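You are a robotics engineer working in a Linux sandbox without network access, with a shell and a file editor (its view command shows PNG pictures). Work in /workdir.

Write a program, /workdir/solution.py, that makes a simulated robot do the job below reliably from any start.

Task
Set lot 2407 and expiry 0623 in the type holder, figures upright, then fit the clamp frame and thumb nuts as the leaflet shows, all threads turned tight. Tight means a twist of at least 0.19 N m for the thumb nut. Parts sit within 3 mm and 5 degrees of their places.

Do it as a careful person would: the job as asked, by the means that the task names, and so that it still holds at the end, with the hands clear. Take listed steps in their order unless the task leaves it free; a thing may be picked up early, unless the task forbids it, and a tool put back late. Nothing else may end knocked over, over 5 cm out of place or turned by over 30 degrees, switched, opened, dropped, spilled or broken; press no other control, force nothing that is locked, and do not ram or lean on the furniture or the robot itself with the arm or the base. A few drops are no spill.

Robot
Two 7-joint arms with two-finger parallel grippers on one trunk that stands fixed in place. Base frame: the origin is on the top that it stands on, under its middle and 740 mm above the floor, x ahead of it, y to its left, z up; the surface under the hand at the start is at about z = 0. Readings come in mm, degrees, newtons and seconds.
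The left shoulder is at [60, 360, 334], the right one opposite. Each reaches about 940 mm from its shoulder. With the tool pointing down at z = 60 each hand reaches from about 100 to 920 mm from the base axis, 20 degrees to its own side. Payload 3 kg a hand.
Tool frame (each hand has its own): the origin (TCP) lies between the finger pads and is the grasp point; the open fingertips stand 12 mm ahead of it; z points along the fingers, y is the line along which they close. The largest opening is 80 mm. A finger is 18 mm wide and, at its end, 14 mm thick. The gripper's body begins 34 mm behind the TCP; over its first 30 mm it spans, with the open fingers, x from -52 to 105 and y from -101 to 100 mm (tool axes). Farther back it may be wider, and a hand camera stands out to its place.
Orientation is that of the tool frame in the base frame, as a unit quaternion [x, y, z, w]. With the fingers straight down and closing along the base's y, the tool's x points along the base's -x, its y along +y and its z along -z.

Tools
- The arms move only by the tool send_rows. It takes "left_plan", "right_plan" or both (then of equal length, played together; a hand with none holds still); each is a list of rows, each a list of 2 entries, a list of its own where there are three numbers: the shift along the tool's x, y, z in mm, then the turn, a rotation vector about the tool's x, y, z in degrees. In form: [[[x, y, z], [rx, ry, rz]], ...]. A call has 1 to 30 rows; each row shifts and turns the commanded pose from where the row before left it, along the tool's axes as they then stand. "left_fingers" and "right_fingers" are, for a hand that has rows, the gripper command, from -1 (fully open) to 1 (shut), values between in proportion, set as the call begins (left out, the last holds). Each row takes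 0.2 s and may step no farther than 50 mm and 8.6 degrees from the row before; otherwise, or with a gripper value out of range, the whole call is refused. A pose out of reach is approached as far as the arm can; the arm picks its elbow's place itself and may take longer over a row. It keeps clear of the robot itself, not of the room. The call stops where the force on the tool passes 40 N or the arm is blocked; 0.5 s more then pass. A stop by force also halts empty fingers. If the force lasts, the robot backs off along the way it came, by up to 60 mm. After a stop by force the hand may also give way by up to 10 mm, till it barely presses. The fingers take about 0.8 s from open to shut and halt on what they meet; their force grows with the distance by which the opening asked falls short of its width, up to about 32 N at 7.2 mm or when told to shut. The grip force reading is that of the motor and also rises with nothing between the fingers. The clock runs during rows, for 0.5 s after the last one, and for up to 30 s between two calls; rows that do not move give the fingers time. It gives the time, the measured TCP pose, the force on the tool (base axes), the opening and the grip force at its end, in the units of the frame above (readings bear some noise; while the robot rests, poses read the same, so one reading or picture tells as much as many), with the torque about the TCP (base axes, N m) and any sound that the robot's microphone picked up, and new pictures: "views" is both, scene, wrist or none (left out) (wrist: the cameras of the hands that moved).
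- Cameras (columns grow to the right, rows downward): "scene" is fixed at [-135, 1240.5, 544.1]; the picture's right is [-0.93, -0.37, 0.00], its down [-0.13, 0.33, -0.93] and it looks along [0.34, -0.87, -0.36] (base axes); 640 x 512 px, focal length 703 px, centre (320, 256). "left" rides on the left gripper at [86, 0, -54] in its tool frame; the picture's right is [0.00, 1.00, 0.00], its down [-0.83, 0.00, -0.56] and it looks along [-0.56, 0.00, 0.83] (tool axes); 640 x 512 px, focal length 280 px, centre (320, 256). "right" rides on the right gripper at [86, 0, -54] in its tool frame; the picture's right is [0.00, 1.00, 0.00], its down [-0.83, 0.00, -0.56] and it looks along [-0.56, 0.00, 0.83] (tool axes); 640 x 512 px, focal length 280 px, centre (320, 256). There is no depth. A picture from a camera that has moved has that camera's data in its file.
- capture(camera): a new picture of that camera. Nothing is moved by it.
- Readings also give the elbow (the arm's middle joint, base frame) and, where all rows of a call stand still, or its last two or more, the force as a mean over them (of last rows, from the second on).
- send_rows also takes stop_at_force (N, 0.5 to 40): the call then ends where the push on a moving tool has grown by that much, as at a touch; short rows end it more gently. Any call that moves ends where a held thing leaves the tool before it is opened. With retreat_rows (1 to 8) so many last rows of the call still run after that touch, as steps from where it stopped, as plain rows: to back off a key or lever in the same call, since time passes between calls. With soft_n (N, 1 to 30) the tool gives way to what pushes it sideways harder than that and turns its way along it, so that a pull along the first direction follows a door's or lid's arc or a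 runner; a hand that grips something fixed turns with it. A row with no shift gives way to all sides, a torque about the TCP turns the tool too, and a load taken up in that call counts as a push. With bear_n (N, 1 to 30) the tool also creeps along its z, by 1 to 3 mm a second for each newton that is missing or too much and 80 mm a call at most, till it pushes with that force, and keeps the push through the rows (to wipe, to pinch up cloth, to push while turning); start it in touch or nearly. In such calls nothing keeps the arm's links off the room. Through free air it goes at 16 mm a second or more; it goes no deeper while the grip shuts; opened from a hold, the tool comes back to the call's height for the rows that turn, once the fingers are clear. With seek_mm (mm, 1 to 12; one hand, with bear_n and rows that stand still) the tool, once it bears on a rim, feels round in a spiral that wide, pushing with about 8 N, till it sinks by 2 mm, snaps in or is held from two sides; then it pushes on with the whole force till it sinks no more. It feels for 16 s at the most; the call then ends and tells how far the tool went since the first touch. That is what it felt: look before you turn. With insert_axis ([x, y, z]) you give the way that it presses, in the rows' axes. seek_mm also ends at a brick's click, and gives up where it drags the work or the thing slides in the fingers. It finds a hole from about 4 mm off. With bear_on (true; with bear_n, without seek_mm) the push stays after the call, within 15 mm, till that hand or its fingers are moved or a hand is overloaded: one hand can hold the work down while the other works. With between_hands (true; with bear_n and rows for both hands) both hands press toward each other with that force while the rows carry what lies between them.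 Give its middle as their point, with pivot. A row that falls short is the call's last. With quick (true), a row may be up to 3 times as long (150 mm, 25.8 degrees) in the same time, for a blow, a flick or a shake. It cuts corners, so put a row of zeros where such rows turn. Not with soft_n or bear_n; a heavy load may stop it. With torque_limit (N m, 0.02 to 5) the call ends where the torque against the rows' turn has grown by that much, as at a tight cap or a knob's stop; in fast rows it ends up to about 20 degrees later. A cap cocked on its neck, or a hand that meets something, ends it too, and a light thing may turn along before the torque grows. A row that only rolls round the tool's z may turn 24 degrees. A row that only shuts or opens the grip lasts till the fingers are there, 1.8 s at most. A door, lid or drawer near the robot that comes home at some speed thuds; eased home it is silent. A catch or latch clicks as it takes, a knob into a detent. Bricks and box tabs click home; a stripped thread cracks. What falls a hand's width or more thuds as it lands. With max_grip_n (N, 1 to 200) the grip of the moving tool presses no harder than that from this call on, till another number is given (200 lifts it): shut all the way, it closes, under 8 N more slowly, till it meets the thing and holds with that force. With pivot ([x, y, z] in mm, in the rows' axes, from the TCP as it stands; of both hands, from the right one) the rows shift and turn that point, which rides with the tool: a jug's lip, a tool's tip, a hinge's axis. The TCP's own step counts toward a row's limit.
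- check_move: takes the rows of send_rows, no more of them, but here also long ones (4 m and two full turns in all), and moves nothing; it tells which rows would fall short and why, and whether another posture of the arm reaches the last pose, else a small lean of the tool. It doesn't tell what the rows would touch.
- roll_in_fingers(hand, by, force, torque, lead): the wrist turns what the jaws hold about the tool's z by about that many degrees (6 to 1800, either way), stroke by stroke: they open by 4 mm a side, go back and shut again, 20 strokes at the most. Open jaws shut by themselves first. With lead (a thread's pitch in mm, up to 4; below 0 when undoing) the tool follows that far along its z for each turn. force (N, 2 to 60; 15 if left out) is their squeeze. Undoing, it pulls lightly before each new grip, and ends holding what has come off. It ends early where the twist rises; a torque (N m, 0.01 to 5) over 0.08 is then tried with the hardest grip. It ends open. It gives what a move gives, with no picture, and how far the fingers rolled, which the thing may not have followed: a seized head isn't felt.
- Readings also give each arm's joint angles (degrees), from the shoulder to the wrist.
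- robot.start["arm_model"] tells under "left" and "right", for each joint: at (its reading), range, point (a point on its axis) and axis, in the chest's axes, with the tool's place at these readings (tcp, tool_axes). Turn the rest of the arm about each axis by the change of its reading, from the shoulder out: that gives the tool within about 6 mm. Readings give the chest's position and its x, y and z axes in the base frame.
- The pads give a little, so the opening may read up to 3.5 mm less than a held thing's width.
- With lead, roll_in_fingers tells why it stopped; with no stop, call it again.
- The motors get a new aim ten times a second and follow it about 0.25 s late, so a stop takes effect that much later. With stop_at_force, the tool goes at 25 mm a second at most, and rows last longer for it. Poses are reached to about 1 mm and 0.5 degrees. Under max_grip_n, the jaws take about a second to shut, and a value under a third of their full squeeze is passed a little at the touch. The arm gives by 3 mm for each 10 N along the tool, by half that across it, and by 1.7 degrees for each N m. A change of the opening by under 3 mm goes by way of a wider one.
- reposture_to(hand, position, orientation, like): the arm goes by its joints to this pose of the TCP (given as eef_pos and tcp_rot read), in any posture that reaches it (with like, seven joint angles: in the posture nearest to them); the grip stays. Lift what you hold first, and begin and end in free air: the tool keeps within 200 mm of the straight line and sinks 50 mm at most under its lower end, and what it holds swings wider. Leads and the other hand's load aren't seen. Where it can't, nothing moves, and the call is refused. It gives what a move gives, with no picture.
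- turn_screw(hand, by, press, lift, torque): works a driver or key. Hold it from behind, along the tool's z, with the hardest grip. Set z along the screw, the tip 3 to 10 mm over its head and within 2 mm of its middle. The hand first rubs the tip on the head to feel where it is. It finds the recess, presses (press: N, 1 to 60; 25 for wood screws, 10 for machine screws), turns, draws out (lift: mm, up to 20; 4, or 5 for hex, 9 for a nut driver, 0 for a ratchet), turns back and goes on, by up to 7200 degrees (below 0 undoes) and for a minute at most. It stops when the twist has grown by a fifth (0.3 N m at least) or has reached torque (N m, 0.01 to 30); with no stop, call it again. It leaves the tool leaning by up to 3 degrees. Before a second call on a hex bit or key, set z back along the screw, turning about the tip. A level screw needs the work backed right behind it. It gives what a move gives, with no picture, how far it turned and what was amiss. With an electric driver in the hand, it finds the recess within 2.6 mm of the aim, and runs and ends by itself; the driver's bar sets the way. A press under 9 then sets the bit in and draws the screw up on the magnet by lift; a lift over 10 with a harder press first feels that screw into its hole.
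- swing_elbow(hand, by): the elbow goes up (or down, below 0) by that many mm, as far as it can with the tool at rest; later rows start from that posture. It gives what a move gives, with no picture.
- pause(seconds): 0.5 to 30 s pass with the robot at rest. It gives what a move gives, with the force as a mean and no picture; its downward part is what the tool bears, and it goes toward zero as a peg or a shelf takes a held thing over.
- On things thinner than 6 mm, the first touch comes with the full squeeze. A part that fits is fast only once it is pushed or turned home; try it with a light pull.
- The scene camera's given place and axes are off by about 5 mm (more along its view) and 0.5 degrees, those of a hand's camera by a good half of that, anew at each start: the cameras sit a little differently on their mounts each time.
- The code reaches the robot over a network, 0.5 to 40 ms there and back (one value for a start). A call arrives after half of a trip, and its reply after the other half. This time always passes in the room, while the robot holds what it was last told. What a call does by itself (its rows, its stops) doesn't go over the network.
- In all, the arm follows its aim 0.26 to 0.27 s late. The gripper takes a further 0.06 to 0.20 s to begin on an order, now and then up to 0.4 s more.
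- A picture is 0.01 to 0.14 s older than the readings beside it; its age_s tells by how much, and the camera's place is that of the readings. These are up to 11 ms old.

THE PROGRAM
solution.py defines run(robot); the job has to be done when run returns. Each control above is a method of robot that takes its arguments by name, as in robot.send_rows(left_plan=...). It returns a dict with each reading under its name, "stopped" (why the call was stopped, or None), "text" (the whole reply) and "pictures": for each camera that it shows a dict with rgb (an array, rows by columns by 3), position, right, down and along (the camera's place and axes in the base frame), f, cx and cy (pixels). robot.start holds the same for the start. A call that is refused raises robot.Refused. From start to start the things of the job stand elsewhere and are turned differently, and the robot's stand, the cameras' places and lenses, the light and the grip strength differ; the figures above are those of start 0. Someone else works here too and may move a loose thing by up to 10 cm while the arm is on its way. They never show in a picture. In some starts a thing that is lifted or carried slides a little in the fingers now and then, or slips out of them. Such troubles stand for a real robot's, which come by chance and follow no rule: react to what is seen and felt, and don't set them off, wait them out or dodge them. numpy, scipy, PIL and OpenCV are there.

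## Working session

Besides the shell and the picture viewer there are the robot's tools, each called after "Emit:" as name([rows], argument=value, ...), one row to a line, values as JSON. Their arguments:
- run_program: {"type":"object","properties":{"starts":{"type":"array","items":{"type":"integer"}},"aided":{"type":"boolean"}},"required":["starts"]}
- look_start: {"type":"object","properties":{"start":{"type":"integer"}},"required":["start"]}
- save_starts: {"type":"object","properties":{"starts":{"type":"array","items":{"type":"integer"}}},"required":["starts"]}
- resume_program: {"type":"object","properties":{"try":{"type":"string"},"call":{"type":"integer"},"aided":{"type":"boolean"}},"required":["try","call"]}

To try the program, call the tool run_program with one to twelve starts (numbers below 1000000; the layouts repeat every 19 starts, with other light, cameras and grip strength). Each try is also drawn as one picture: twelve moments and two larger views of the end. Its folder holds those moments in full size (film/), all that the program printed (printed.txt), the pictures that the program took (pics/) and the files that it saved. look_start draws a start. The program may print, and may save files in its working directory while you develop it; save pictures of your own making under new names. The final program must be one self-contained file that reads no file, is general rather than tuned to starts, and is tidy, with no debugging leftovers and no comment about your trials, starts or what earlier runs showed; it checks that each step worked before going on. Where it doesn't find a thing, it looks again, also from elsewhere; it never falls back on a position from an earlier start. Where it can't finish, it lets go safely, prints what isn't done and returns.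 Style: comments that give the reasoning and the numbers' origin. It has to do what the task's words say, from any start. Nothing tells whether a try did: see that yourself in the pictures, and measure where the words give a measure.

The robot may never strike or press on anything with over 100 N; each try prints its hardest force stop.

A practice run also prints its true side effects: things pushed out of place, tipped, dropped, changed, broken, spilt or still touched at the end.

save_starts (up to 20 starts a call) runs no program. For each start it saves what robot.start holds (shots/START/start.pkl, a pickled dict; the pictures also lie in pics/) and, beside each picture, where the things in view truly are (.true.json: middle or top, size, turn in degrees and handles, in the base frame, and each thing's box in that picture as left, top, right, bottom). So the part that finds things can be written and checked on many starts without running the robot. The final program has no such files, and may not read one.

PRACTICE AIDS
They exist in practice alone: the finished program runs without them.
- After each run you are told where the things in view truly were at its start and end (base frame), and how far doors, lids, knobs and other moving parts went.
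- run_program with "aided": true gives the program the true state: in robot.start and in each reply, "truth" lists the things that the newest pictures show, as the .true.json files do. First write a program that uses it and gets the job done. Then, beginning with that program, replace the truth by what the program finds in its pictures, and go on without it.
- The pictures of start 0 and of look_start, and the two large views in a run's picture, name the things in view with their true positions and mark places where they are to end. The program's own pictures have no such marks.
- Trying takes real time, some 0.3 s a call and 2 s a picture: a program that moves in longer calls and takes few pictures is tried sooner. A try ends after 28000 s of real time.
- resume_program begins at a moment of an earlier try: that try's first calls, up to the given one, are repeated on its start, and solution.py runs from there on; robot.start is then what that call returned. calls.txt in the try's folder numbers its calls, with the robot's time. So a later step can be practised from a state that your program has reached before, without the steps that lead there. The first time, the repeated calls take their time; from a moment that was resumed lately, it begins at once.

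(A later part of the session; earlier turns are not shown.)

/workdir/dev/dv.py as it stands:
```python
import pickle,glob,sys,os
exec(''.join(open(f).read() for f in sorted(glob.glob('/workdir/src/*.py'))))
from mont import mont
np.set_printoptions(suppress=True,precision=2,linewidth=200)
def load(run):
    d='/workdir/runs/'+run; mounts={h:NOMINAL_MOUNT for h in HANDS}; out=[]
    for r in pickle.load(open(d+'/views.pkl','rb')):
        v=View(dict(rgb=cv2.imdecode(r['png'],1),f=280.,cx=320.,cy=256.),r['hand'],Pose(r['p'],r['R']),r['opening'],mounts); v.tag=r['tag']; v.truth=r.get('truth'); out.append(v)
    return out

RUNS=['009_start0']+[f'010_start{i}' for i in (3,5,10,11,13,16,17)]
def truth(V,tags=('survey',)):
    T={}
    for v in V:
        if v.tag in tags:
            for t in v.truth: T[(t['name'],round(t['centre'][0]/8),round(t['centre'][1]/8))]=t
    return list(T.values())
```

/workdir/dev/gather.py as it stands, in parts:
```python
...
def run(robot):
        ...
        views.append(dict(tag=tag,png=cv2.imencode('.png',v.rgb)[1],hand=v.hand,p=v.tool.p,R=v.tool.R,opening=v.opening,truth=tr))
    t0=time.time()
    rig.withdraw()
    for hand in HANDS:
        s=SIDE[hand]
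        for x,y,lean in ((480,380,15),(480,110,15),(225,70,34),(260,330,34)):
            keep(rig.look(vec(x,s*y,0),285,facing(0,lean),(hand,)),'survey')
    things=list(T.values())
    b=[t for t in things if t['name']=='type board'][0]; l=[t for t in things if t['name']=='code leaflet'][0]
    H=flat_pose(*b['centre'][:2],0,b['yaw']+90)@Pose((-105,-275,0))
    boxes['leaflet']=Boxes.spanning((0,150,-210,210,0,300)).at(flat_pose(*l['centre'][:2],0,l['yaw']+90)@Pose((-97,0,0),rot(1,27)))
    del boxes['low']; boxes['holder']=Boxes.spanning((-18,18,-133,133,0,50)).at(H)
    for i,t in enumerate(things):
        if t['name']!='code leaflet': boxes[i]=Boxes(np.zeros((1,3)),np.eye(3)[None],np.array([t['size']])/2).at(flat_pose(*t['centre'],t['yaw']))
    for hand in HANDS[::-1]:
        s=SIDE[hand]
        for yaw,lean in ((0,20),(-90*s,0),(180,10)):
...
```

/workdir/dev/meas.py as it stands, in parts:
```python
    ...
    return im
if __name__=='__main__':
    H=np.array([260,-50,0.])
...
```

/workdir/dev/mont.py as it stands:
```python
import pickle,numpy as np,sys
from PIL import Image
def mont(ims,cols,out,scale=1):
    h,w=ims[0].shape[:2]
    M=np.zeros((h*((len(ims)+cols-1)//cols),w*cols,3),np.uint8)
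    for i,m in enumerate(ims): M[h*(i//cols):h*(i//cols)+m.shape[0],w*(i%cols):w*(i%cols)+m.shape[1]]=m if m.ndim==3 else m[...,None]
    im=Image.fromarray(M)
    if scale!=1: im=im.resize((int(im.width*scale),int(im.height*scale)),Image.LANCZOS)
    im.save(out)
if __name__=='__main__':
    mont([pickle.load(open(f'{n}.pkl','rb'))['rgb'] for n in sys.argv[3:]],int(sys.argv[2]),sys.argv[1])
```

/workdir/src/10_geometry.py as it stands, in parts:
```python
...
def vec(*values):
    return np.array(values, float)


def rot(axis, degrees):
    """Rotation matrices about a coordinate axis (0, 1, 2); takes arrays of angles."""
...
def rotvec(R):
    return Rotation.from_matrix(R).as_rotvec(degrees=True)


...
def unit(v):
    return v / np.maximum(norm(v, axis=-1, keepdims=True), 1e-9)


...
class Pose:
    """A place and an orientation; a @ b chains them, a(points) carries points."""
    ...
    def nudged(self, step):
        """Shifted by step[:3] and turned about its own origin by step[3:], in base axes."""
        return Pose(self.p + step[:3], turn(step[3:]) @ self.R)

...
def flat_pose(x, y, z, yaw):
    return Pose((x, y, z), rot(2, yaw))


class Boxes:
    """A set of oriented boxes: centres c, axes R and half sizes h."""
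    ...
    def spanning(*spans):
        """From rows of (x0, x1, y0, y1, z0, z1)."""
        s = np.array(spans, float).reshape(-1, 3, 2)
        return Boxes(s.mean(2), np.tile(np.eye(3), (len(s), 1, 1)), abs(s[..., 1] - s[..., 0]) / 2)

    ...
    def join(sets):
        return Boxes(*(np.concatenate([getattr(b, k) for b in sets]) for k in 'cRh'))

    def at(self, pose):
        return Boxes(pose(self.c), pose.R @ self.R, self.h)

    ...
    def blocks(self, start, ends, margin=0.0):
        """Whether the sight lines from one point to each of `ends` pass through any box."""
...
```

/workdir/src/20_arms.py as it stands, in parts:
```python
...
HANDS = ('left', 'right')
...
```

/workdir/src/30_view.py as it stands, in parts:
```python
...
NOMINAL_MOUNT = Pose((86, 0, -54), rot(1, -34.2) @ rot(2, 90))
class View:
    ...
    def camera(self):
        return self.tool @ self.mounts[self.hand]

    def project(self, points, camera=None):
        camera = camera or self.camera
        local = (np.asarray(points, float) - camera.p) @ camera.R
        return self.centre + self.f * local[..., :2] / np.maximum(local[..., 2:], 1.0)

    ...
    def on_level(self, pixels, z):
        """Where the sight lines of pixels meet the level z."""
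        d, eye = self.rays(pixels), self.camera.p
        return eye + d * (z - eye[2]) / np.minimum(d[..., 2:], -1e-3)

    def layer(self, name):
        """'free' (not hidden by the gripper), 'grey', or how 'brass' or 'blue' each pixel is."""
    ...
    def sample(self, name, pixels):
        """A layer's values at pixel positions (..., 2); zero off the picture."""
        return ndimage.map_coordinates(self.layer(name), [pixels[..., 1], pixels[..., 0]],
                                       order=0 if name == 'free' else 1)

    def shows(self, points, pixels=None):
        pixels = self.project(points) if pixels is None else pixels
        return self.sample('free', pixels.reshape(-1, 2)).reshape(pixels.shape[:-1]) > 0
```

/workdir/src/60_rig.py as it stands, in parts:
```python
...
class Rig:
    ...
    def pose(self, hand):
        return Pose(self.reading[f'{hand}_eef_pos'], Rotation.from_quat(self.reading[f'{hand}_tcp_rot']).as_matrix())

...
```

View /tmp/v/a.png

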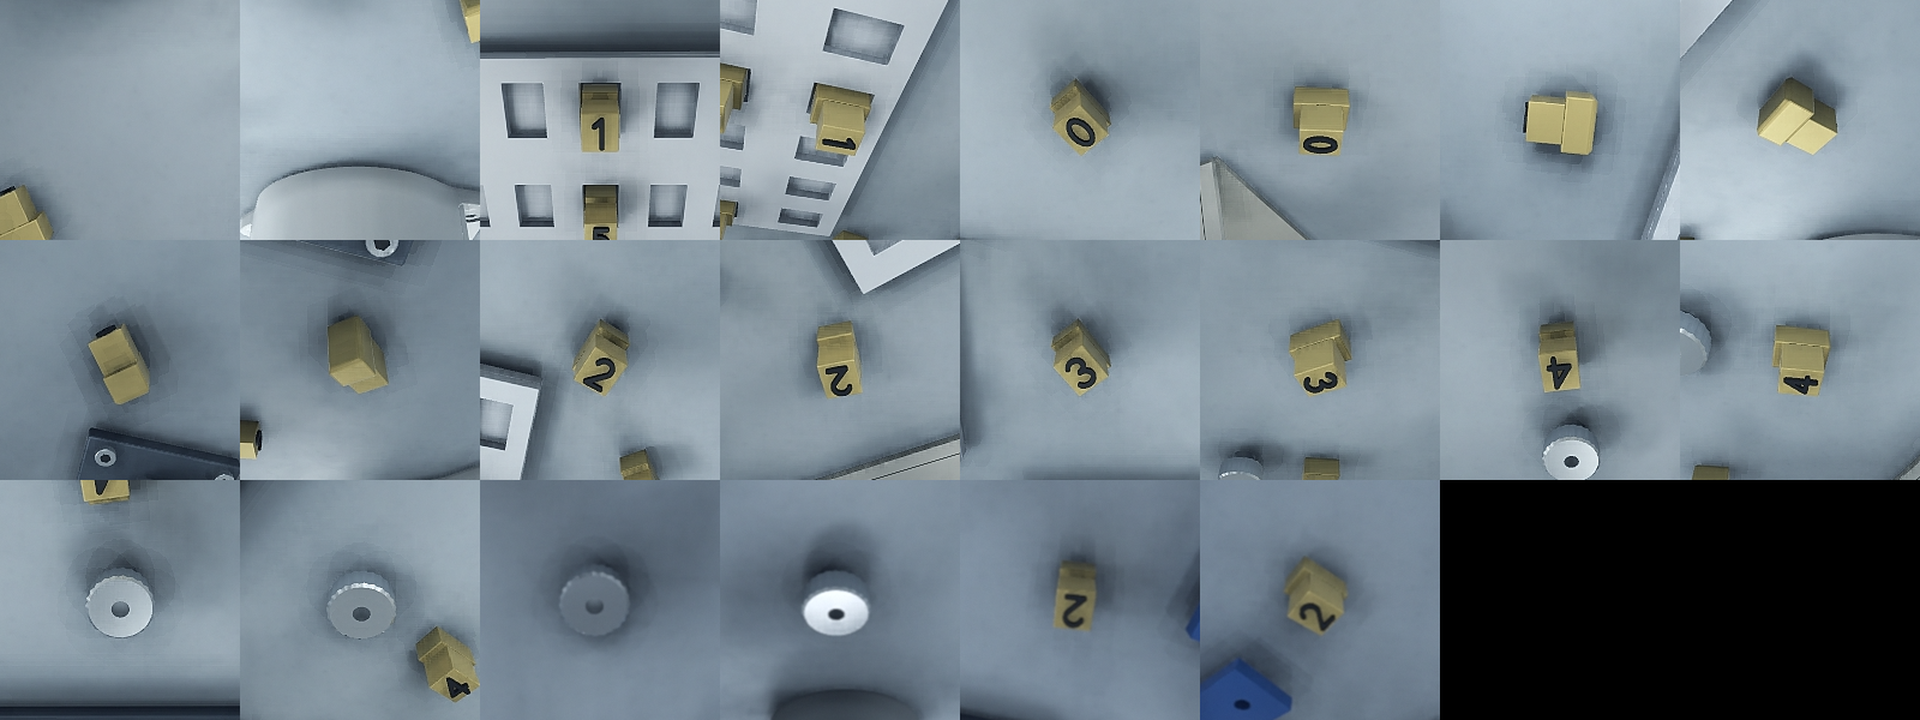

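```bash
cd /workdir/dev && cat > layouts.py <<'E'
from dv import *
import json
def things(i):
    T={}
    for f in glob.glob(f'/workdir/shots/{i}/pics/*.true.json'):
        d=json.load(open(f)); d=d if isinstance(d,list) else d.get('things',d)
        for t in d:
            if 'centre' in t: T[(t['name'],tuple(t['centre']))]=t
    return list(T.values())
if __name__=='__main__':
  ims=[]
  for i in range(19):
    im=np.full((290,480,3),235,np.uint8); P=lambda p:(np.stack([240-p[...,1]*.37,270-p[...,0]*.37],-1)).astype(np.int32)
    def box(c,s,yaw,col,fill=True):
        q=flat_pose(c[0],c[1],0,yaw)(np.array([[1,1,0],[1,-1,0],[-1,-1,0],[-1,1,0]])*vec(*s)/2)
        cv2.fillConvexPoly(im,P(q),col) if fill else cv2.polylines(im,[P(q)],1,col)
    for c,r in (((60,360),73),((60,-360),73),((-27,0),40)): cv2.circle(im,tuple(map(int,P(vec(*c)))),int(r*.37),(120,120,120),-1)
    for t in sorted(things(i),key=lambda t:-t['size'][0]):
        n=t['name']; col=(200,150,0) if 'figure' in n else (0,0,255) if 'clamp' in n else (0,160,0) if 'nut' in n else (170,170,170)
        if t.get('tilt',0)>20: col=(255,0,0)
        if 'brush' in n or 'magn' in n: col=(120,0,120)
        box(t['centre'],t['size'],t['yaw'],col)
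        if n=='type board':
            H=flat_pose(*t['centre'][:2],0,t['yaw']+90)@Pose((-105,-275,0)); box(H((-12,0,0)),(80,296,0),H.yaw,(0,0,0),False)
    cv2.putText(im,str(i),(4,18),0,.6,(0,0,0),2); im[:,-1]=0; im[-1]=0; ims.append(im)
  mont(ims,4,'/tmp/v/a.png')
E
python layouts.py
```

```text
(no output)
```

View /tmp/v/a.png

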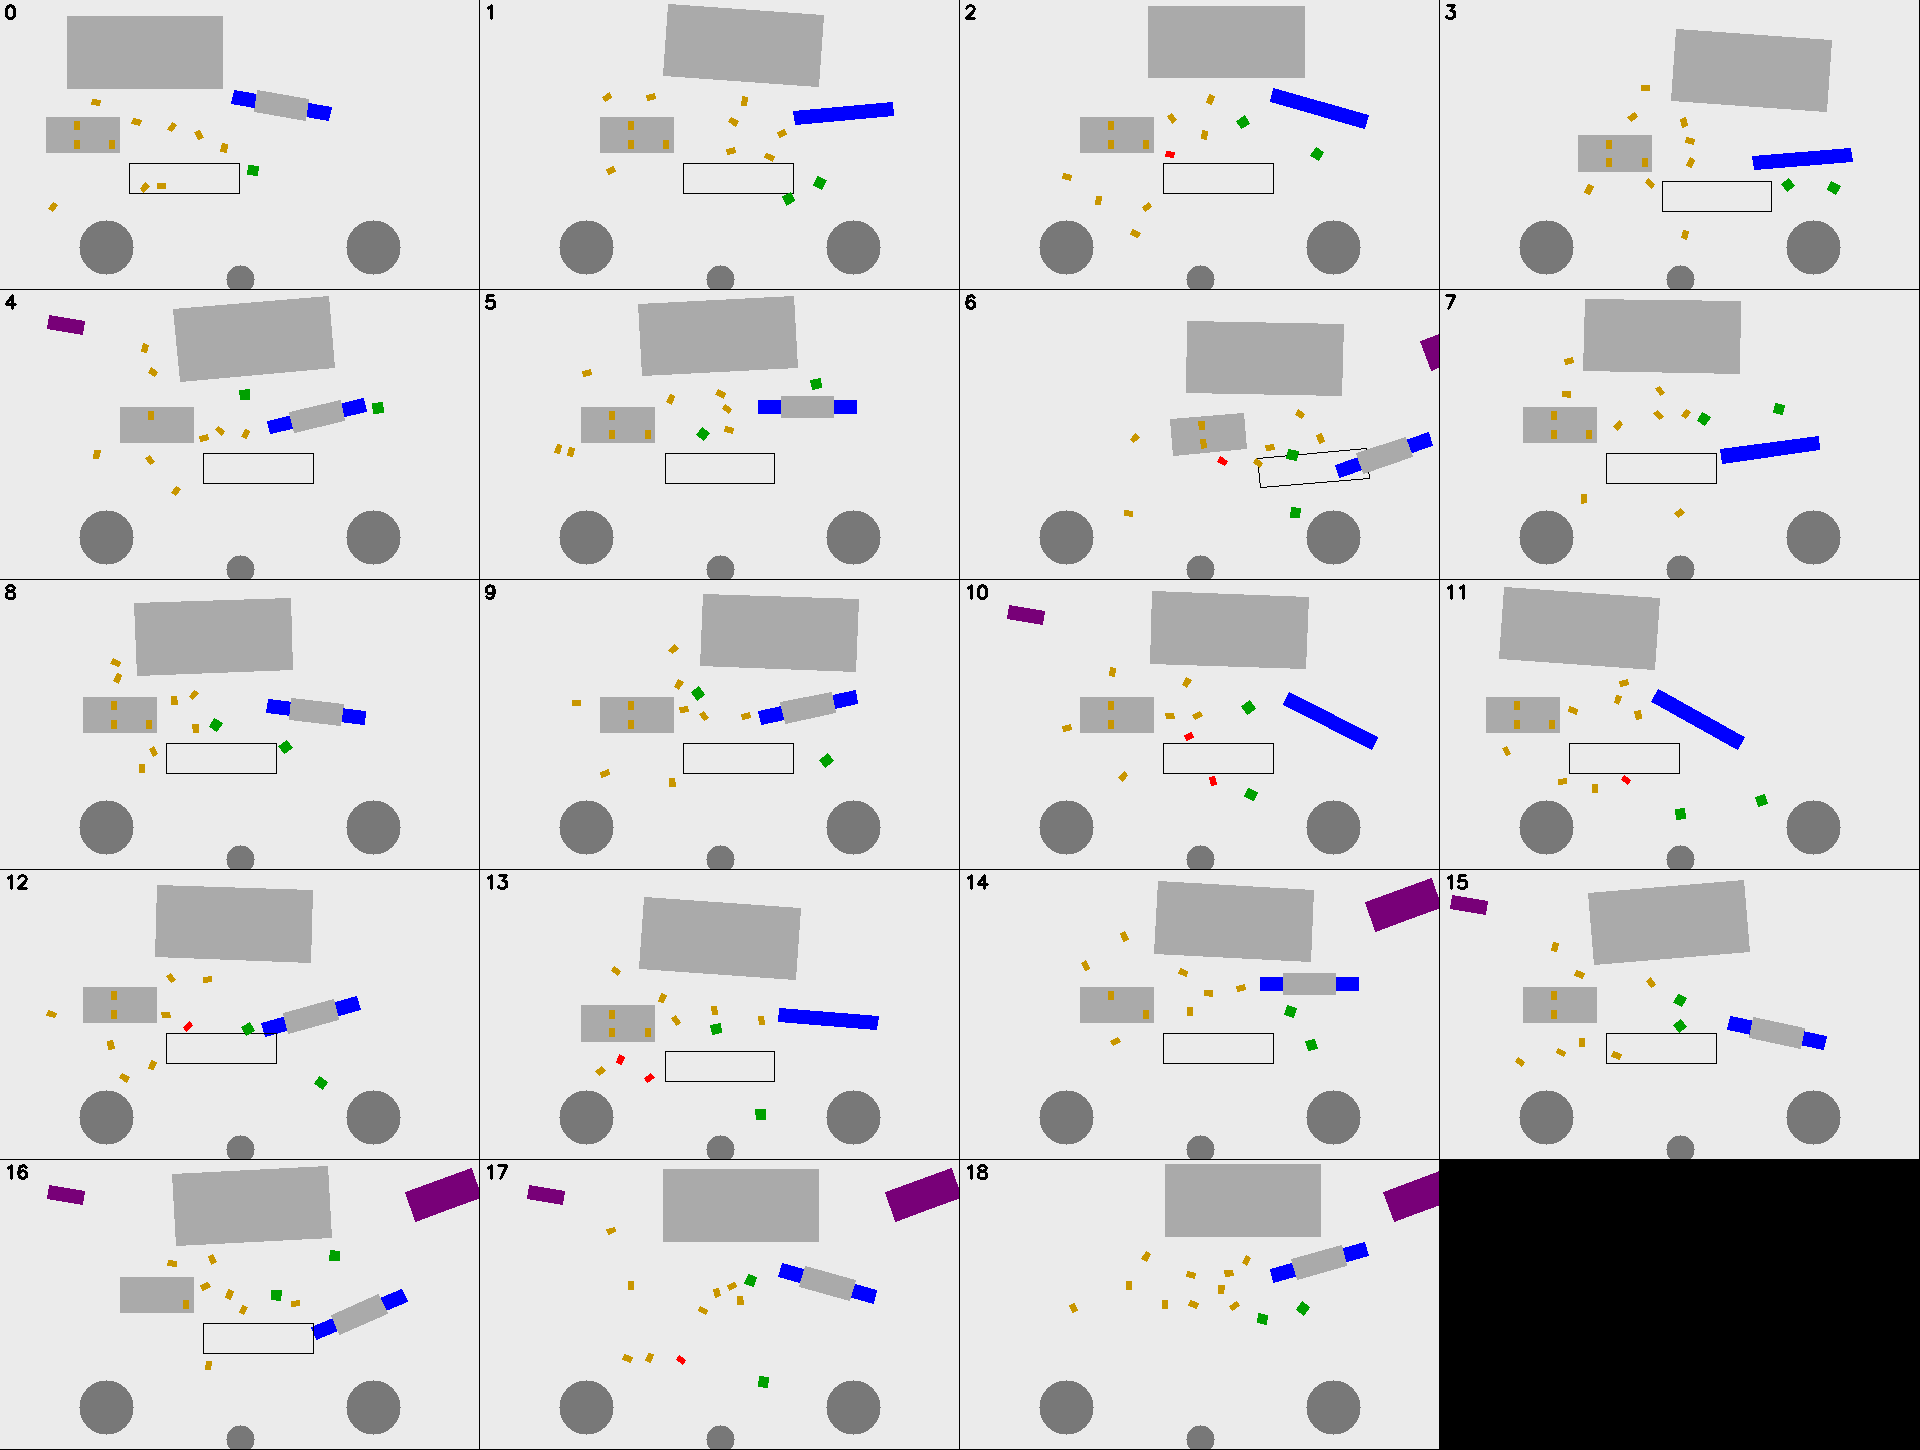

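```bash
cd /workdir && cat > src/35_parts.py <<'E'
# ---------------------------------------------------------------------------
# The things of the job, each in its own frame. Sizes are measured on calibrated pictures.
# ---------------------------------------------------------------------------

# Holder: origin on the table under the middle of its block, x the way that upright figures
# point, LOT at +y. The labelled base plate reaches out towards the reader.
BLOCK_TOP, PLATE_TOP, STUD_TOP = 32.0, 8.0, 50.0
BLOCK_HALF, POCKET_HALF = vec(18, 133), vec(11.45, 7.45)
POCKETS_Y = vec(72.5, 53.5, 34.5, 15.5, -15.5, -34.5, -53.5, -72.5)  # in reading order
STUDS_Y = vec(118, -118)

E
cat > src/40_finding.py <<'E'
# ---------------------------------------------------------------------------
# Finding the large things: a coarse match of a flat pattern, then a fit of their edges.
# ---------------------------------------------------------------------------

MAP_STEP = 2.0
MAP = np.stack(np.meshgrid(np.arange(-20, 720, MAP_STEP), np.arange(-720, 720, MAP_STEP), indexing='ij'), -1)


def at_height(xy, z):
    return np.concatenate([xy, np.full(xy.shape[:-1] + (1,), z)], -1)


def level_map(views, layer, z, grid=MAP):
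    """The mean of a layer over the views, laid on the level z, and where any of them sees it."""
    total, count = np.zeros((2,) + grid.shape[:2], np.float32)
    for view in views:
        pixels = view.project(at_height(grid, z))
        seen = view.shows(None, pixels)
        total[seen] += view.sample(layer, pixels[seen])
        count += seen
    return total / np.maximum(count, 1), count > 0


def match_pattern(views, layer, z, patches, yaws, contrast):
    """(score, pose) where rectangles (x0, x1, y0, y1, value), painted in order, fit the level z best.

    The score is a normalised correlation that fades where the layer varies less than `contrast`.
    """
    image, seen = level_map(views, layer, z)
    seen = seen.astype(np.float32)
    reach = np.abs(np.array(patches)[:, :4]).reshape(-1, 2, 2).max((0, 2))
    best = (-1.0, None)
    for yaw in yaws:
        half = np.ceil(abs(rot(2, yaw)[:2, :2]) @ reach / MAP_STEP)
        cells = np.stack(np.meshgrid(*(np.arange(-h, h + 1) for h in half), indexing='ij'), -1)
        x, y = np.moveaxis(MAP_STEP * cells @ rot(2, yaw)[:2, :2], -1, 0)
        pattern, used = np.zeros((2,) + x.shape, np.float32)
        for x0, x1, y0, y1, value in patches:
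            inside = (x >= x0) & (x < x1) & (y >= y0) & (y < y1)
            pattern[inside], used[inside] = value, 1
        pattern = used * (pattern - pattern[used > 0].mean())
        n, a, aa, b, ab = (cv2.filter2D(m, -1, k, borderType=cv2.BORDER_CONSTANT) for m, k in (
            (seen, used), (image, used), (image ** 2, used), (seen, pattern), (image, pattern)))
        n = np.maximum(n, 1)
        spread = np.maximum(aa - a * a / n, 0) + contrast ** 2 * used.sum()
        score = (ab - a * b / n) / np.sqrt(spread * (pattern ** 2).sum())
        if score.max() > best[0]:
            best = (score.max(), flat_pose(*MAP[np.unravel_index(score.argmax(), score.shape)], 0, yaw))
    return best


def rectangle_edges(centre, half, spacing, outward=1):
    """Rows of (point, direction along the edge, direction to its brighter side) round a level rectangle."""
    rows = []
    for (i, j), s in product(((0, 1), (1, 0)), (-1, 1)):
        for t in np.linspace(-1, 1, 1 + int(2 * half[j] / spacing)) * (half[j] - 2.5):
            across, along = np.eye(3)[i], np.eye(3)[j]
            rows.append([centre + s * half[i] * across + t * along, along, s * outward * across])
    return np.array(rows)


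def find_edges(view, layer, pose, edges, reach, least):
    """Looks across each edge, up to `reach` mm, for the steepest rise of a layer.

    Returns the model points for which there is one, its pixel, and the edge's normal in the picture.
    """
    points = pose(edges[:, 0])
    pixels = view.project(points)
    along, across = (view.project(points + 0.1 * edges[:, k] @ pose.R.T) - pixels for k in (1, 2))
    normal = unit(along[:, ::-1] * (-1, 1))
    scale = 10 * (normal * across).sum(1)  # pixels per mm, signed
    normal *= np.sign(scale)[:, None]
    steps = np.linspace(-1, 1, 25) * np.maximum(reach * abs(scale), 2.0)[:, None]
    track = pixels[:, None] + steps[..., None] * normal[:, None]
    rise = view.sample(layer, track + 0.5 * normal[:, None]) - view.sample(layer, track - 0.5 * normal[:, None])
    i, k = np.arange(len(rise)), rise[:, 1:-1].argmax(1) + 1
    before, peak, after = rise[i, k - 1], rise[i, k], rise[i, k + 1]
    offset = steps[i, k] + (steps[:, 1] - steps[:, 0]) * (before - after) / np.minimum(2 * (before + after - 2 * peak), -1e-6)
    good = (peak > least) & (peak >= np.maximum(before, after)) & view.shows(None, track).all(1)
    return edges[good, 0], (pixels + offset[:, None] * normal)[good], normal[good]


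def fit_edges(views, layer, edges, pose, leeway, reaches, least, mount_of=None):
    """Refines a pose, and the camera mount of one hand if asked, on a thing's edges.

    leeway is how far the pose may plausibly be off (3 shifts, 3 turns). Returns the pose, the
    mount, and the share of the visible edge points that lie within 0.7 px of where they should.
    """
    def unpack(x):
        return pose.nudged(x[:6] * leeway), NOMINAL_MOUNT.nudged(x[6:] * MOUNT_LEEWAY) if mount_of else None

    def misses(x):
        thing, mount = unpack(x)
        return np.concatenate([((view.project(thing(points), mount and view.tool @ mount) - pixels) * normals).sum(1)
                               for view, (points, pixels, normals) in zip(views, found)])

    x = np.zeros(12 if mount_of else 6)
    for reach in reaches:
        thing, mount = unpack(x)
        if mount_of:
            views[0].mounts[mount_of] = mount
        found = [find_edges(view, layer, thing, edges, reach, least) for view in views]
        x = least_squares(lambda x: np.concatenate([misses(x), 0.3 * x]), x, loss='cauchy', f_scale=0.2 * reach + 0.2).x
    thing, mount = unpack(x)
    visible = sum(view.shows(thing(edges[:, 0])).sum() for view in views)
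    return thing, mount, (abs(misses(x)) < 0.7).sum() / max(visible, 20)


MOUNT_LEEWAY = vec(3, 3, 3, 0.4, 0.4, 0.4)
POCKET_EDGES = np.concatenate([rectangle_edges(vec(0, y, BLOCK_TOP), POCKET_HALF, 4) for y in POCKETS_Y])
HOLDER_PATTERN = [(-17, 17, -105, 105, 1)] + [(-11, 11, y - 7, y + 7, 0) for y in POCKETS_Y]
BOARD_PATTERN = [(-62, 62, -112, 112, 0), (-48, 48, -98, 98, 1)]
FRAME_PATTERN = [(-30, 30, -145, 145, 0), (-18, 18, -133, 133, 1), (-9, 9, -81, -7, 0), (-9, 9, 7, 81, 0)]
LEAFLET_PATTERN = [(-24, 24, -240, 240, 0), (0, 24, -210, 210, 1)]
E
cat > /tmp/a.py <<'E'
import sys,time; sys.path.insert(0,'/workdir/dev')
from dv import *
for run in RUNS:
    V=load(run); S=[v for v in V if v.tag=='survey']; T={t['name']:t for t in truth(V)}; t0=time.time()
    def sh(n,r,t=None): print('  ',n,round(float(r[0]),2),r[1].p[:2],round(r[1].yaw,1), t and (t['centre'][:2],t['yaw']+90))
    print(run)
    sh('leaf',match_pattern(S,'brass',0,LEAFLET_PATTERN,np.arange(-16,17,2),0.01),T['code leaflet'])
    sh('board',match_pattern(S,'grey',13,BOARD_PATTERN,np.arange(-20,21,4),0.05),T['type board'])
    sh('frame',match_pattern(S,'blue',22,FRAME_PATTERN,np.arange(-90,90,4),0.05),T['blue clamp frame'])
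    r=[match_pattern([v],'grey',32,HOLDER_PATTERN,np.arange(-12,13,3),0.05) for v in S]
    print('   holder',[(round(float(s),2),p.p[:2].tolist(),round(p.yaw)) for s,p in sorted(r,key=lambda r:-r[0])[:5]],round(time.time()-t0,1))
E
python /tmp/a.py
```

```text
009_start0
   leaf 0.87 [494. 270.] 0.0 ([588.0, 257.0], 0.0)
   board 0.61 [640. 196.] -8.0 ([365.0, 425.0], 0.0)
   frame 0.78 [ 446. -116.] -10.0 ([445.0, -112.0], -10.0)
   holder [(0.89, [258.0, 150.0], 0), (0.88, [256.0, 150.0], 0), (0.84, [262.0, 148.0], 0), (0.47, [558.0, 134.0], 0), (0.44, [542.0, 286.0], -12)] 10.0
010_start3
   leaf 0.9 [ 446. -188.] -4.0 ([539.0, -192.0], -4.0)
   board 0.62 [318. 176.] 0.0 ([315.0, 175.0], 0.0)
   frame 0.8 [ 302. -330.] 6.0 ([300.0, -331.0], 5.0)
   holder [(0.91, [212.0, -102.0], 0), (0.85, [210.0, -98.0], 0), (0.81, [212.0, -102.0], 0), (0.46, [290.0, 152.0], 0), (0.44, [544.0, -572.0], 6)] 10.4
010_start5
   leaf 0.91 [514.   2.] 2.0 ([606.0, 6.0], 3.0)
   board 0.6 [668. -78.] 0.0 ([365.0, 275.0], 0.0)
   frame 0.77 [ 414. -238.] 2.0 ([413.0, -237.0], 0.0)
   holder [(0.89, [262.0, 2.0], 0), (0.86, [260.0, -2.0], 0), (0.51, [588.0, -126.0], 3), (0.5, [260.0, -6.0], 0), (0.47, [342.0, 240.0], 0)] 12.0
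010_start10
   leaf 0.91 [502. -76.] -2.0 ([594.0, -79.0], -2.0)
   board 0.53 [ 644. -118.] 0.0 ([365.0, 225.0], 0.0)
   frame 0.84 [ 346. -356.] -26.0 ([348.0, -353.0], -27.0)
   holder [(0.88, [260.0, -52.0], 0), (0.86, [260.0, -52.0], 0), (0.66, [258.0, -50.0], 0), (0.51, [538.0, -218.0], 0), (0.47, [346.0, 270.0], 0)] 10.2
010_start11
   leaf 0.91 [506. 282.] -4.0 ([599.0, 272.0], -4.0)
   board 0.6 [640. 174.] -4.0 ([365.0, 425.0], 0.0)
   frame 0.76 [354. -52.] -26.0 ([353.0, -49.0], -29.0)
   holder [(0.88, [260.0, 148.0], 0), (0.87, [260.0, 148.0], 0), (0.8, [262.0, 148.0], 0), (0.48, [538.0, 154.0], -3), (0.45, [540.0, 118.0], -3)] 10.3
010_start13
   leaf 0.9 [452.   6.] -4.0 ([545.0, 0.0], -4.0)
   board 0.55 [572. -32.] -4.0 ([315.0, 275.0], 0.0)
   frame 0.85 [ 328. -292.] -6.0 ([327.0, -293.0], -5.0)
   holder [(0.92, [210.0, -2.0], 0), (0.89, [210.0, 0.0], 0), (0.49, [326.0, -298.0], -6), (0.45, [500.0, -122.0], -3), (0.45, [210.0, 2.0], 0)] 10.2
010_start16
   leaf 0.92 [512. -38.] 2.0 ([605.0, -33.0], 3.0)
   board 0.58 [ 666. -104.] 0.0 ([365.0, 225.0], 0.0)
   frame 0.82 [ 312. -322.] 22.0 ([312.0, -322.0], 23.0)
   holder [(0.87, [260.0, -50.0], 0), (0.86, [258.0, -50.0], 0), (0.64, [260.0, -52.0], 0), (0.45, [342.0, 206.0], 0), (0.45, [390.0, 278.0], 0)] 10.2
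010_start17
   leaf 0.92 [514. -50.] 0.0 ([607.0, -56.0], 0.0)
   board 0.6 [ 666. -128.] 0.0 ([365.0, 225.0], 0.0)
   frame 0.79 [ 396. -288.] -18.0 ([396.0, -291.0], -16.0)
   holder [(0.88, [260.0, -48.0], 0), (0.87, [256.0, -48.0], 0), (0.65, [260.0, -46.0], 0), (0.45, [556.0, -190.0], 0), (0.45, [340.0, 208.0], 0)] 10.0
```

```bash
cd /workdir && cat >> src/30_view.py <<'E'
E
python - <<'E'
import re
s=open('/workdir/src/30_view.py').read()
s=s.replace('''    def shows(self, points, pixels=None):
        pixels = self.project(points) if pixels is None else pixels
        return self.sample('free', pixels.reshape(-1, 2)).reshape(pixels.shape[:-1]) > 0
''','''    def shows(self, points, pixels=None):
        pixels = self.project(points) if pixels is None else pixels
        return self.sample('free', pixels) > 0

    def disregard(self, boxes):
        """Marks the pixels that show these boxes, or the room beyond the table, as not free."""
        free = self.layer('free')
        rows, columns = (np.arange(1.5, n, 4) for n in free.shape)
        ends = self.on_level(np.stack(np.meshgrid(columns, rows), -1).reshape(-1, 2), 0)
        hidden = boxes.blocks(self.camera.p, ends) | (abs(ends[:, 0] - 340) > 360) | (abs(ends[:, 1]) > 700)
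        free[np.kron(hidden.reshape(len(rows), -1), np.ones((4, 4), bool))] = 0
''')
s=s.replace('''        return ndimage.map_coordinates(self.layer(name), [pixels[..., 1], pixels[..., 0]],
                                       order=0 if name == 'free' else 1)
''','''        values = ndimage.map_coordinates(self.layer(name), pixels.reshape(-1, 2).T[::-1], order=int(name != 'free'))
        return values.reshape(pixels.shape[:-1])
''')
open('/workdir/src/30_view.py','w').write(s)
E
cat > dev/calib.py <<'E'
from dv import *
import time
def leaflet_boxes(L): return Boxes.spanning((-3,120,-214,214,0,300)).at(L@Pose((0,0,0),rot(1,27)))
BASES=Boxes.spanning((-100,135,-460,-260,0,60),(-100,135,260,460,0,60))
def prepared(run,verbose=False):
    V=load(run); S=[v for v in V if v.tag=='survey']
    try: d=pickle.load(open(f'/tmp/cal_{run}.pkl','rb'))
    except Exception: d=None
    if d is None or verbose:
        L=match_pattern(S,'brass',0,LEAFLET_PATTERN,np.arange(-16,17,2),0.01)[1]
        d={'L':L}
    for v in V: v.disregard(Boxes.join([leaflet_boxes(d['L']),BASES]))
    if len(d)==1:
        s,H=max((match_pattern([v],'grey',32,HOLDER_PATTERN,np.arange(-12,13,3),0.05) for v in S),key=lambda r:r[0])
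        for hand in HANDS:
            C=[v for v in V if v.tag=='cal' and v.hand==hand]
            Hh,m,q=fit_edges(C,'grey',POCKET_EDGES,H,vec(10,10,.01,.01,.01,3),(7,5,3,1.5,1,1),0.02,hand)
            V[0].mounts[hand]=m; d[hand]=(Hh,m)
            if verbose: print(run,hand,Hh.p,round(Hh.yaw,2),m.p-NOMINAL_MOUNT.p,rotvec(m.R@NOMINAL_MOUNT.R.T),round(q,2))
        pickle.dump(d,open(f'/tmp/cal_{run}.pkl','wb'))
    for h in HANDS: V[0].mounts[h]=d[h][1]
    return V,d
if __name__=='__main__':
    for run in RUNS:
        V,d=prepared(run,True); S=[v for v in V if v.tag=='survey']; T={t['name']:t for t in truth(V)}
        s,B=match_pattern(S,'grey',13,BOARD_PATTERN,np.arange(-20,21,4),0.05); print('    board',round(s,2),B.p,B.yaw,T['type board']['centre'])
E
cd dev && time python calib.py
```

```text
009_start0 left [259.78 150.09   0.  ] 0.03 [-1.42 -0.29 -1.04] [ 0.1  -0.1   0.03] 0.98
009_start0 right [259.82 150.11   0.  ] -1.06 [-0.06  2.42  2.19] [-0.34  0.55  0.92] 0.99
    board 0.55 [346. 214.   0.] 0.0 [365.0, 425.0, 7.0]
010_start3 left [209.77 -99.87  -0.  ] 0.17 [0.36 0.67 3.  ] [-0.02 -0.03 -0.  ] 0.88
010_start3 right [209.93 -99.96   0.  ] -0.22 [ 3.36  1.21 -2.93] [ 0.26 -0.09  0.2 ] 0.97
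    board 0.63 [316. 176.   0.] 0.0 [315.0, 175.0, 7.0]
010_start5 left [259.91  -0.16  -0.  ] -0.48 [ 0.4  -0.57  3.65] [ 0.22 -0.26  0.56] 0.94
010_start5 right [259.94   0.02  -0.  ] -0.37 [ 2.28  2.75 -4.13] [0.22 0.28 0.45] 0.97
    board 0.57 [366. 276.   0.] 0.0 [365.0, 275.0, 7.0]
010_start10 left [260.01 -49.95   0.  ] -0.59 [ 4.47  3.28 -4.73] [-0.58 -0.09  0.54] 0.97
010_start10 right [259.92 -49.94   0.  ] 0.34 [-1.61  0.6   2.37] [-0.25 -0.07 -0.19] 1.0
    board 0.51 [ 36. 152.   0.] 0.0 [365.0, 225.0, 7.0]
010_start11 left [259.87 149.91  -0.  ] 0.59 [0.03 1.66 2.27] [ 0.04 -0.39 -0.17] 0.98
010_start11 right [260.04 150.14   0.  ] 2.83 [ 5.85 -5.71 -4.95] [ 0.71  0.53 -2.59] 0.93
    board 0.52 [366. 426.   0.] 0.0 [365.0, 425.0, 7.0]
010_start13 left [209.95   0.07  -0.  ] 1.97 [-1.97 -0.56  0.44] [ 0.21  0.22 -1.98] 0.82
010_start13 right [209.99   0.04  -0.01] 0.24 [-0.82  0.08  0.37] [ 0.16  0.23 -0.1 ] 0.94
    board 0.48 [ 502. -534.    0.] 0.0 [315.0, 275.0, 7.0]
010_start16 left [259.97 -49.98  -0.  ] -0.5 [ 2.75 -0.49  1.63] [-0.15 -0.4   0.12] 0.99
010_start16 right [259.88 -49.95  -0.  ] -2.34 [-0.02  3.97 -1.64] [-0.33  0.01  2.44] 0.96
    board 0.55 [366. 226.   0.] 0.0 [365.0, 225.0, 7.0]
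010_start17 left [259.81 -49.81   0.  ] -0.64 [-0.12 -2.34 -0.27] [-0.07 -0.47  0.35] 0.97
010_start17 right [259.86 -49.9   -0.01] -2.69 [0.82 1.16 1.44] [-0.57 -0.13  2.88] 0.94
    board 0.5 [ 346. -170.    0.] -4.0 [365.0, 225.0, 7.0]
real	1m3.659s
user	1m2.851s
sys	0m0.936s
```

```bash
cd /workdir && python - <<'E'
s=open('/workdir/src/40_finding.py').read()
old=s[s.index("    x = np.zeros(12 if mount_of else 6)"):s.index("    thing, mount = unpack(x)\n    visible")]
new='''    x = np.zeros(12 if mount_of else 6)
    for reach in reaches:
        thing, mount = unpack(x)
        if mount_of:
            views[0].mounts[mount_of] = mount
        found = [find_edges(view, layer, thing, edges, reach, least) for view in views]
        x = robust_fit(misses, x, 0.3 * reach + 0.1)
'''
s=s.replace(old,new)
s=s.replace('''def fit_edges(''','''def robust_fit(misses, x, scale, rounds=4):
    """Gauss-Newton on residuals in pixels; those well over `scale` count little.

    The unknowns are in units of their plausible error, and are drawn towards zero accordingly.
    Neighbouring pixels err together, so each counts as if it were off by a whole pixel.
    """
    for _ in range(rounds):
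        r = misses(x)
        J = np.stack([(misses(x + step) - r) / 1e-3 for step in 1e-3 * np.eye(len(x))], 1)
        weighted = J.T / (1 + (r / scale) ** 2)
        x = x - np.linalg.solve(weighted @ J + np.eye(len(x)), weighted @ r + x)
    return x


def fit_edges(''')
open('/workdir/src/40_finding.py','w').write(s)
s=open('/workdir/dev/calib.py').read()
s=s.replace("C=[v for v in V if v.tag=='cal' and v.hand==hand]","C=[v for v in V if v.tag in('cal','survey') and v.hand==hand]")
s=s[:s.index("if __name__")]+'''if __name__=='__main__':
    ims=[]
    for run in RUNS:
        V,d=prepared(run,True); S=[v for v in V if v.tag=='survey']; T={t['name']:t for t in truth(V)}
        c=T['type board']['centre']; g=np.stack(np.meshgrid(np.arange(-80,80,.5)+c[0],np.arange(-120,120,.5)+c[1],indexing='ij'),-1)
        ims.append(np.clip(level_map(S,'grey',13,g)[0]*130,0,255).astype(np.uint8))
    mont(ims,4,'/tmp/v/a.png')
'''
open('/workdir/dev/calib.py','w').write(s)
E
cd dev && time python calib.py
```

```text
009_start0 left [259.76 150.07   0.  ] -0.03 [-0.89 -0.8  -0.66] [-0.08 -0.34 -0.01] 0.98
009_start0 right [259.84 150.11   0.  ] 0.0 [0.33 0.58 2.48] [-0.33  0.39 -0.21] 0.98
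010_start3 left [209.76 -99.89  -0.  ] -0.08 [0.18 0.7  2.87] [-0.14  0.05  0.2 ] 0.88
010_start3 right [209.92 -99.95  -0.  ] -0.02 [ 3.36  0.99 -2.97] [ 0.32 -0.08 -0.03] 0.95
010_start5 left [259.91  -0.18  -0.  ] -0.0 [-0.55 -1.58  2.9 ] [0.17 0.18 0.01] 0.92
010_start5 right [259.97   0.    -0.  ] 0.02 [ 2.32  1.79 -4.1 ] [0.13 0.27 0.  ] 0.94
010_start10 left [260.02 -49.95   0.  ] -0.04 [ 4.46  2.92 -4.73] [-0.38 -0.08  0.03] 0.97
010_start10 right [259.91 -49.94   0.  ] 0.12 [-1.31  0.73  2.58] [-0.34 -0.21  0.02] 0.99
010_start11 left [259.86 149.91  -0.  ] 0.07 [-0.43  2.14  1.95] [-0.1  -0.19  0.34] 0.97
010_start11 right [259.97 150.11   0.  ] -0.14 [ 6.16 -1.91 -4.79] [0.18 0.48 0.37] 0.92
010_start13 left [209.97   0.03  -0.  ] -0.18 [-2.23  1.92  0.17] [-0.18  0.34  0.18] 0.79
010_start13 right [209.97   0.03  -0.  ] -0.07 [-0.41  0.61  0.77] [0.15 0.03 0.24] 0.94
010_start16 left [259.98 -49.96   0.  ] -0.19 [ 3.01 -0.12  1.79] [ 0.16 -0.51 -0.11] 0.98
010_start16 right [259.96 -49.86  -0.  ] 0.2 [ 0.08  0.46 -1.7 ] [-0.04  0.01 -0.14] 0.95
010_start17 left [259.81 -49.81   0.  ] -0.04 [-0.36 -3.01 -0.45] [ 0.04 -0.37 -0.24] 0.98
010_start17 right [259.85 -49.86  -0.  ] 0.0 [ 0.76 -1.7   1.42] [ 0.03 -0.12  0.21] 0.94
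real	1m1.524s
user	1m0.725s
sys	0m0.900s
```

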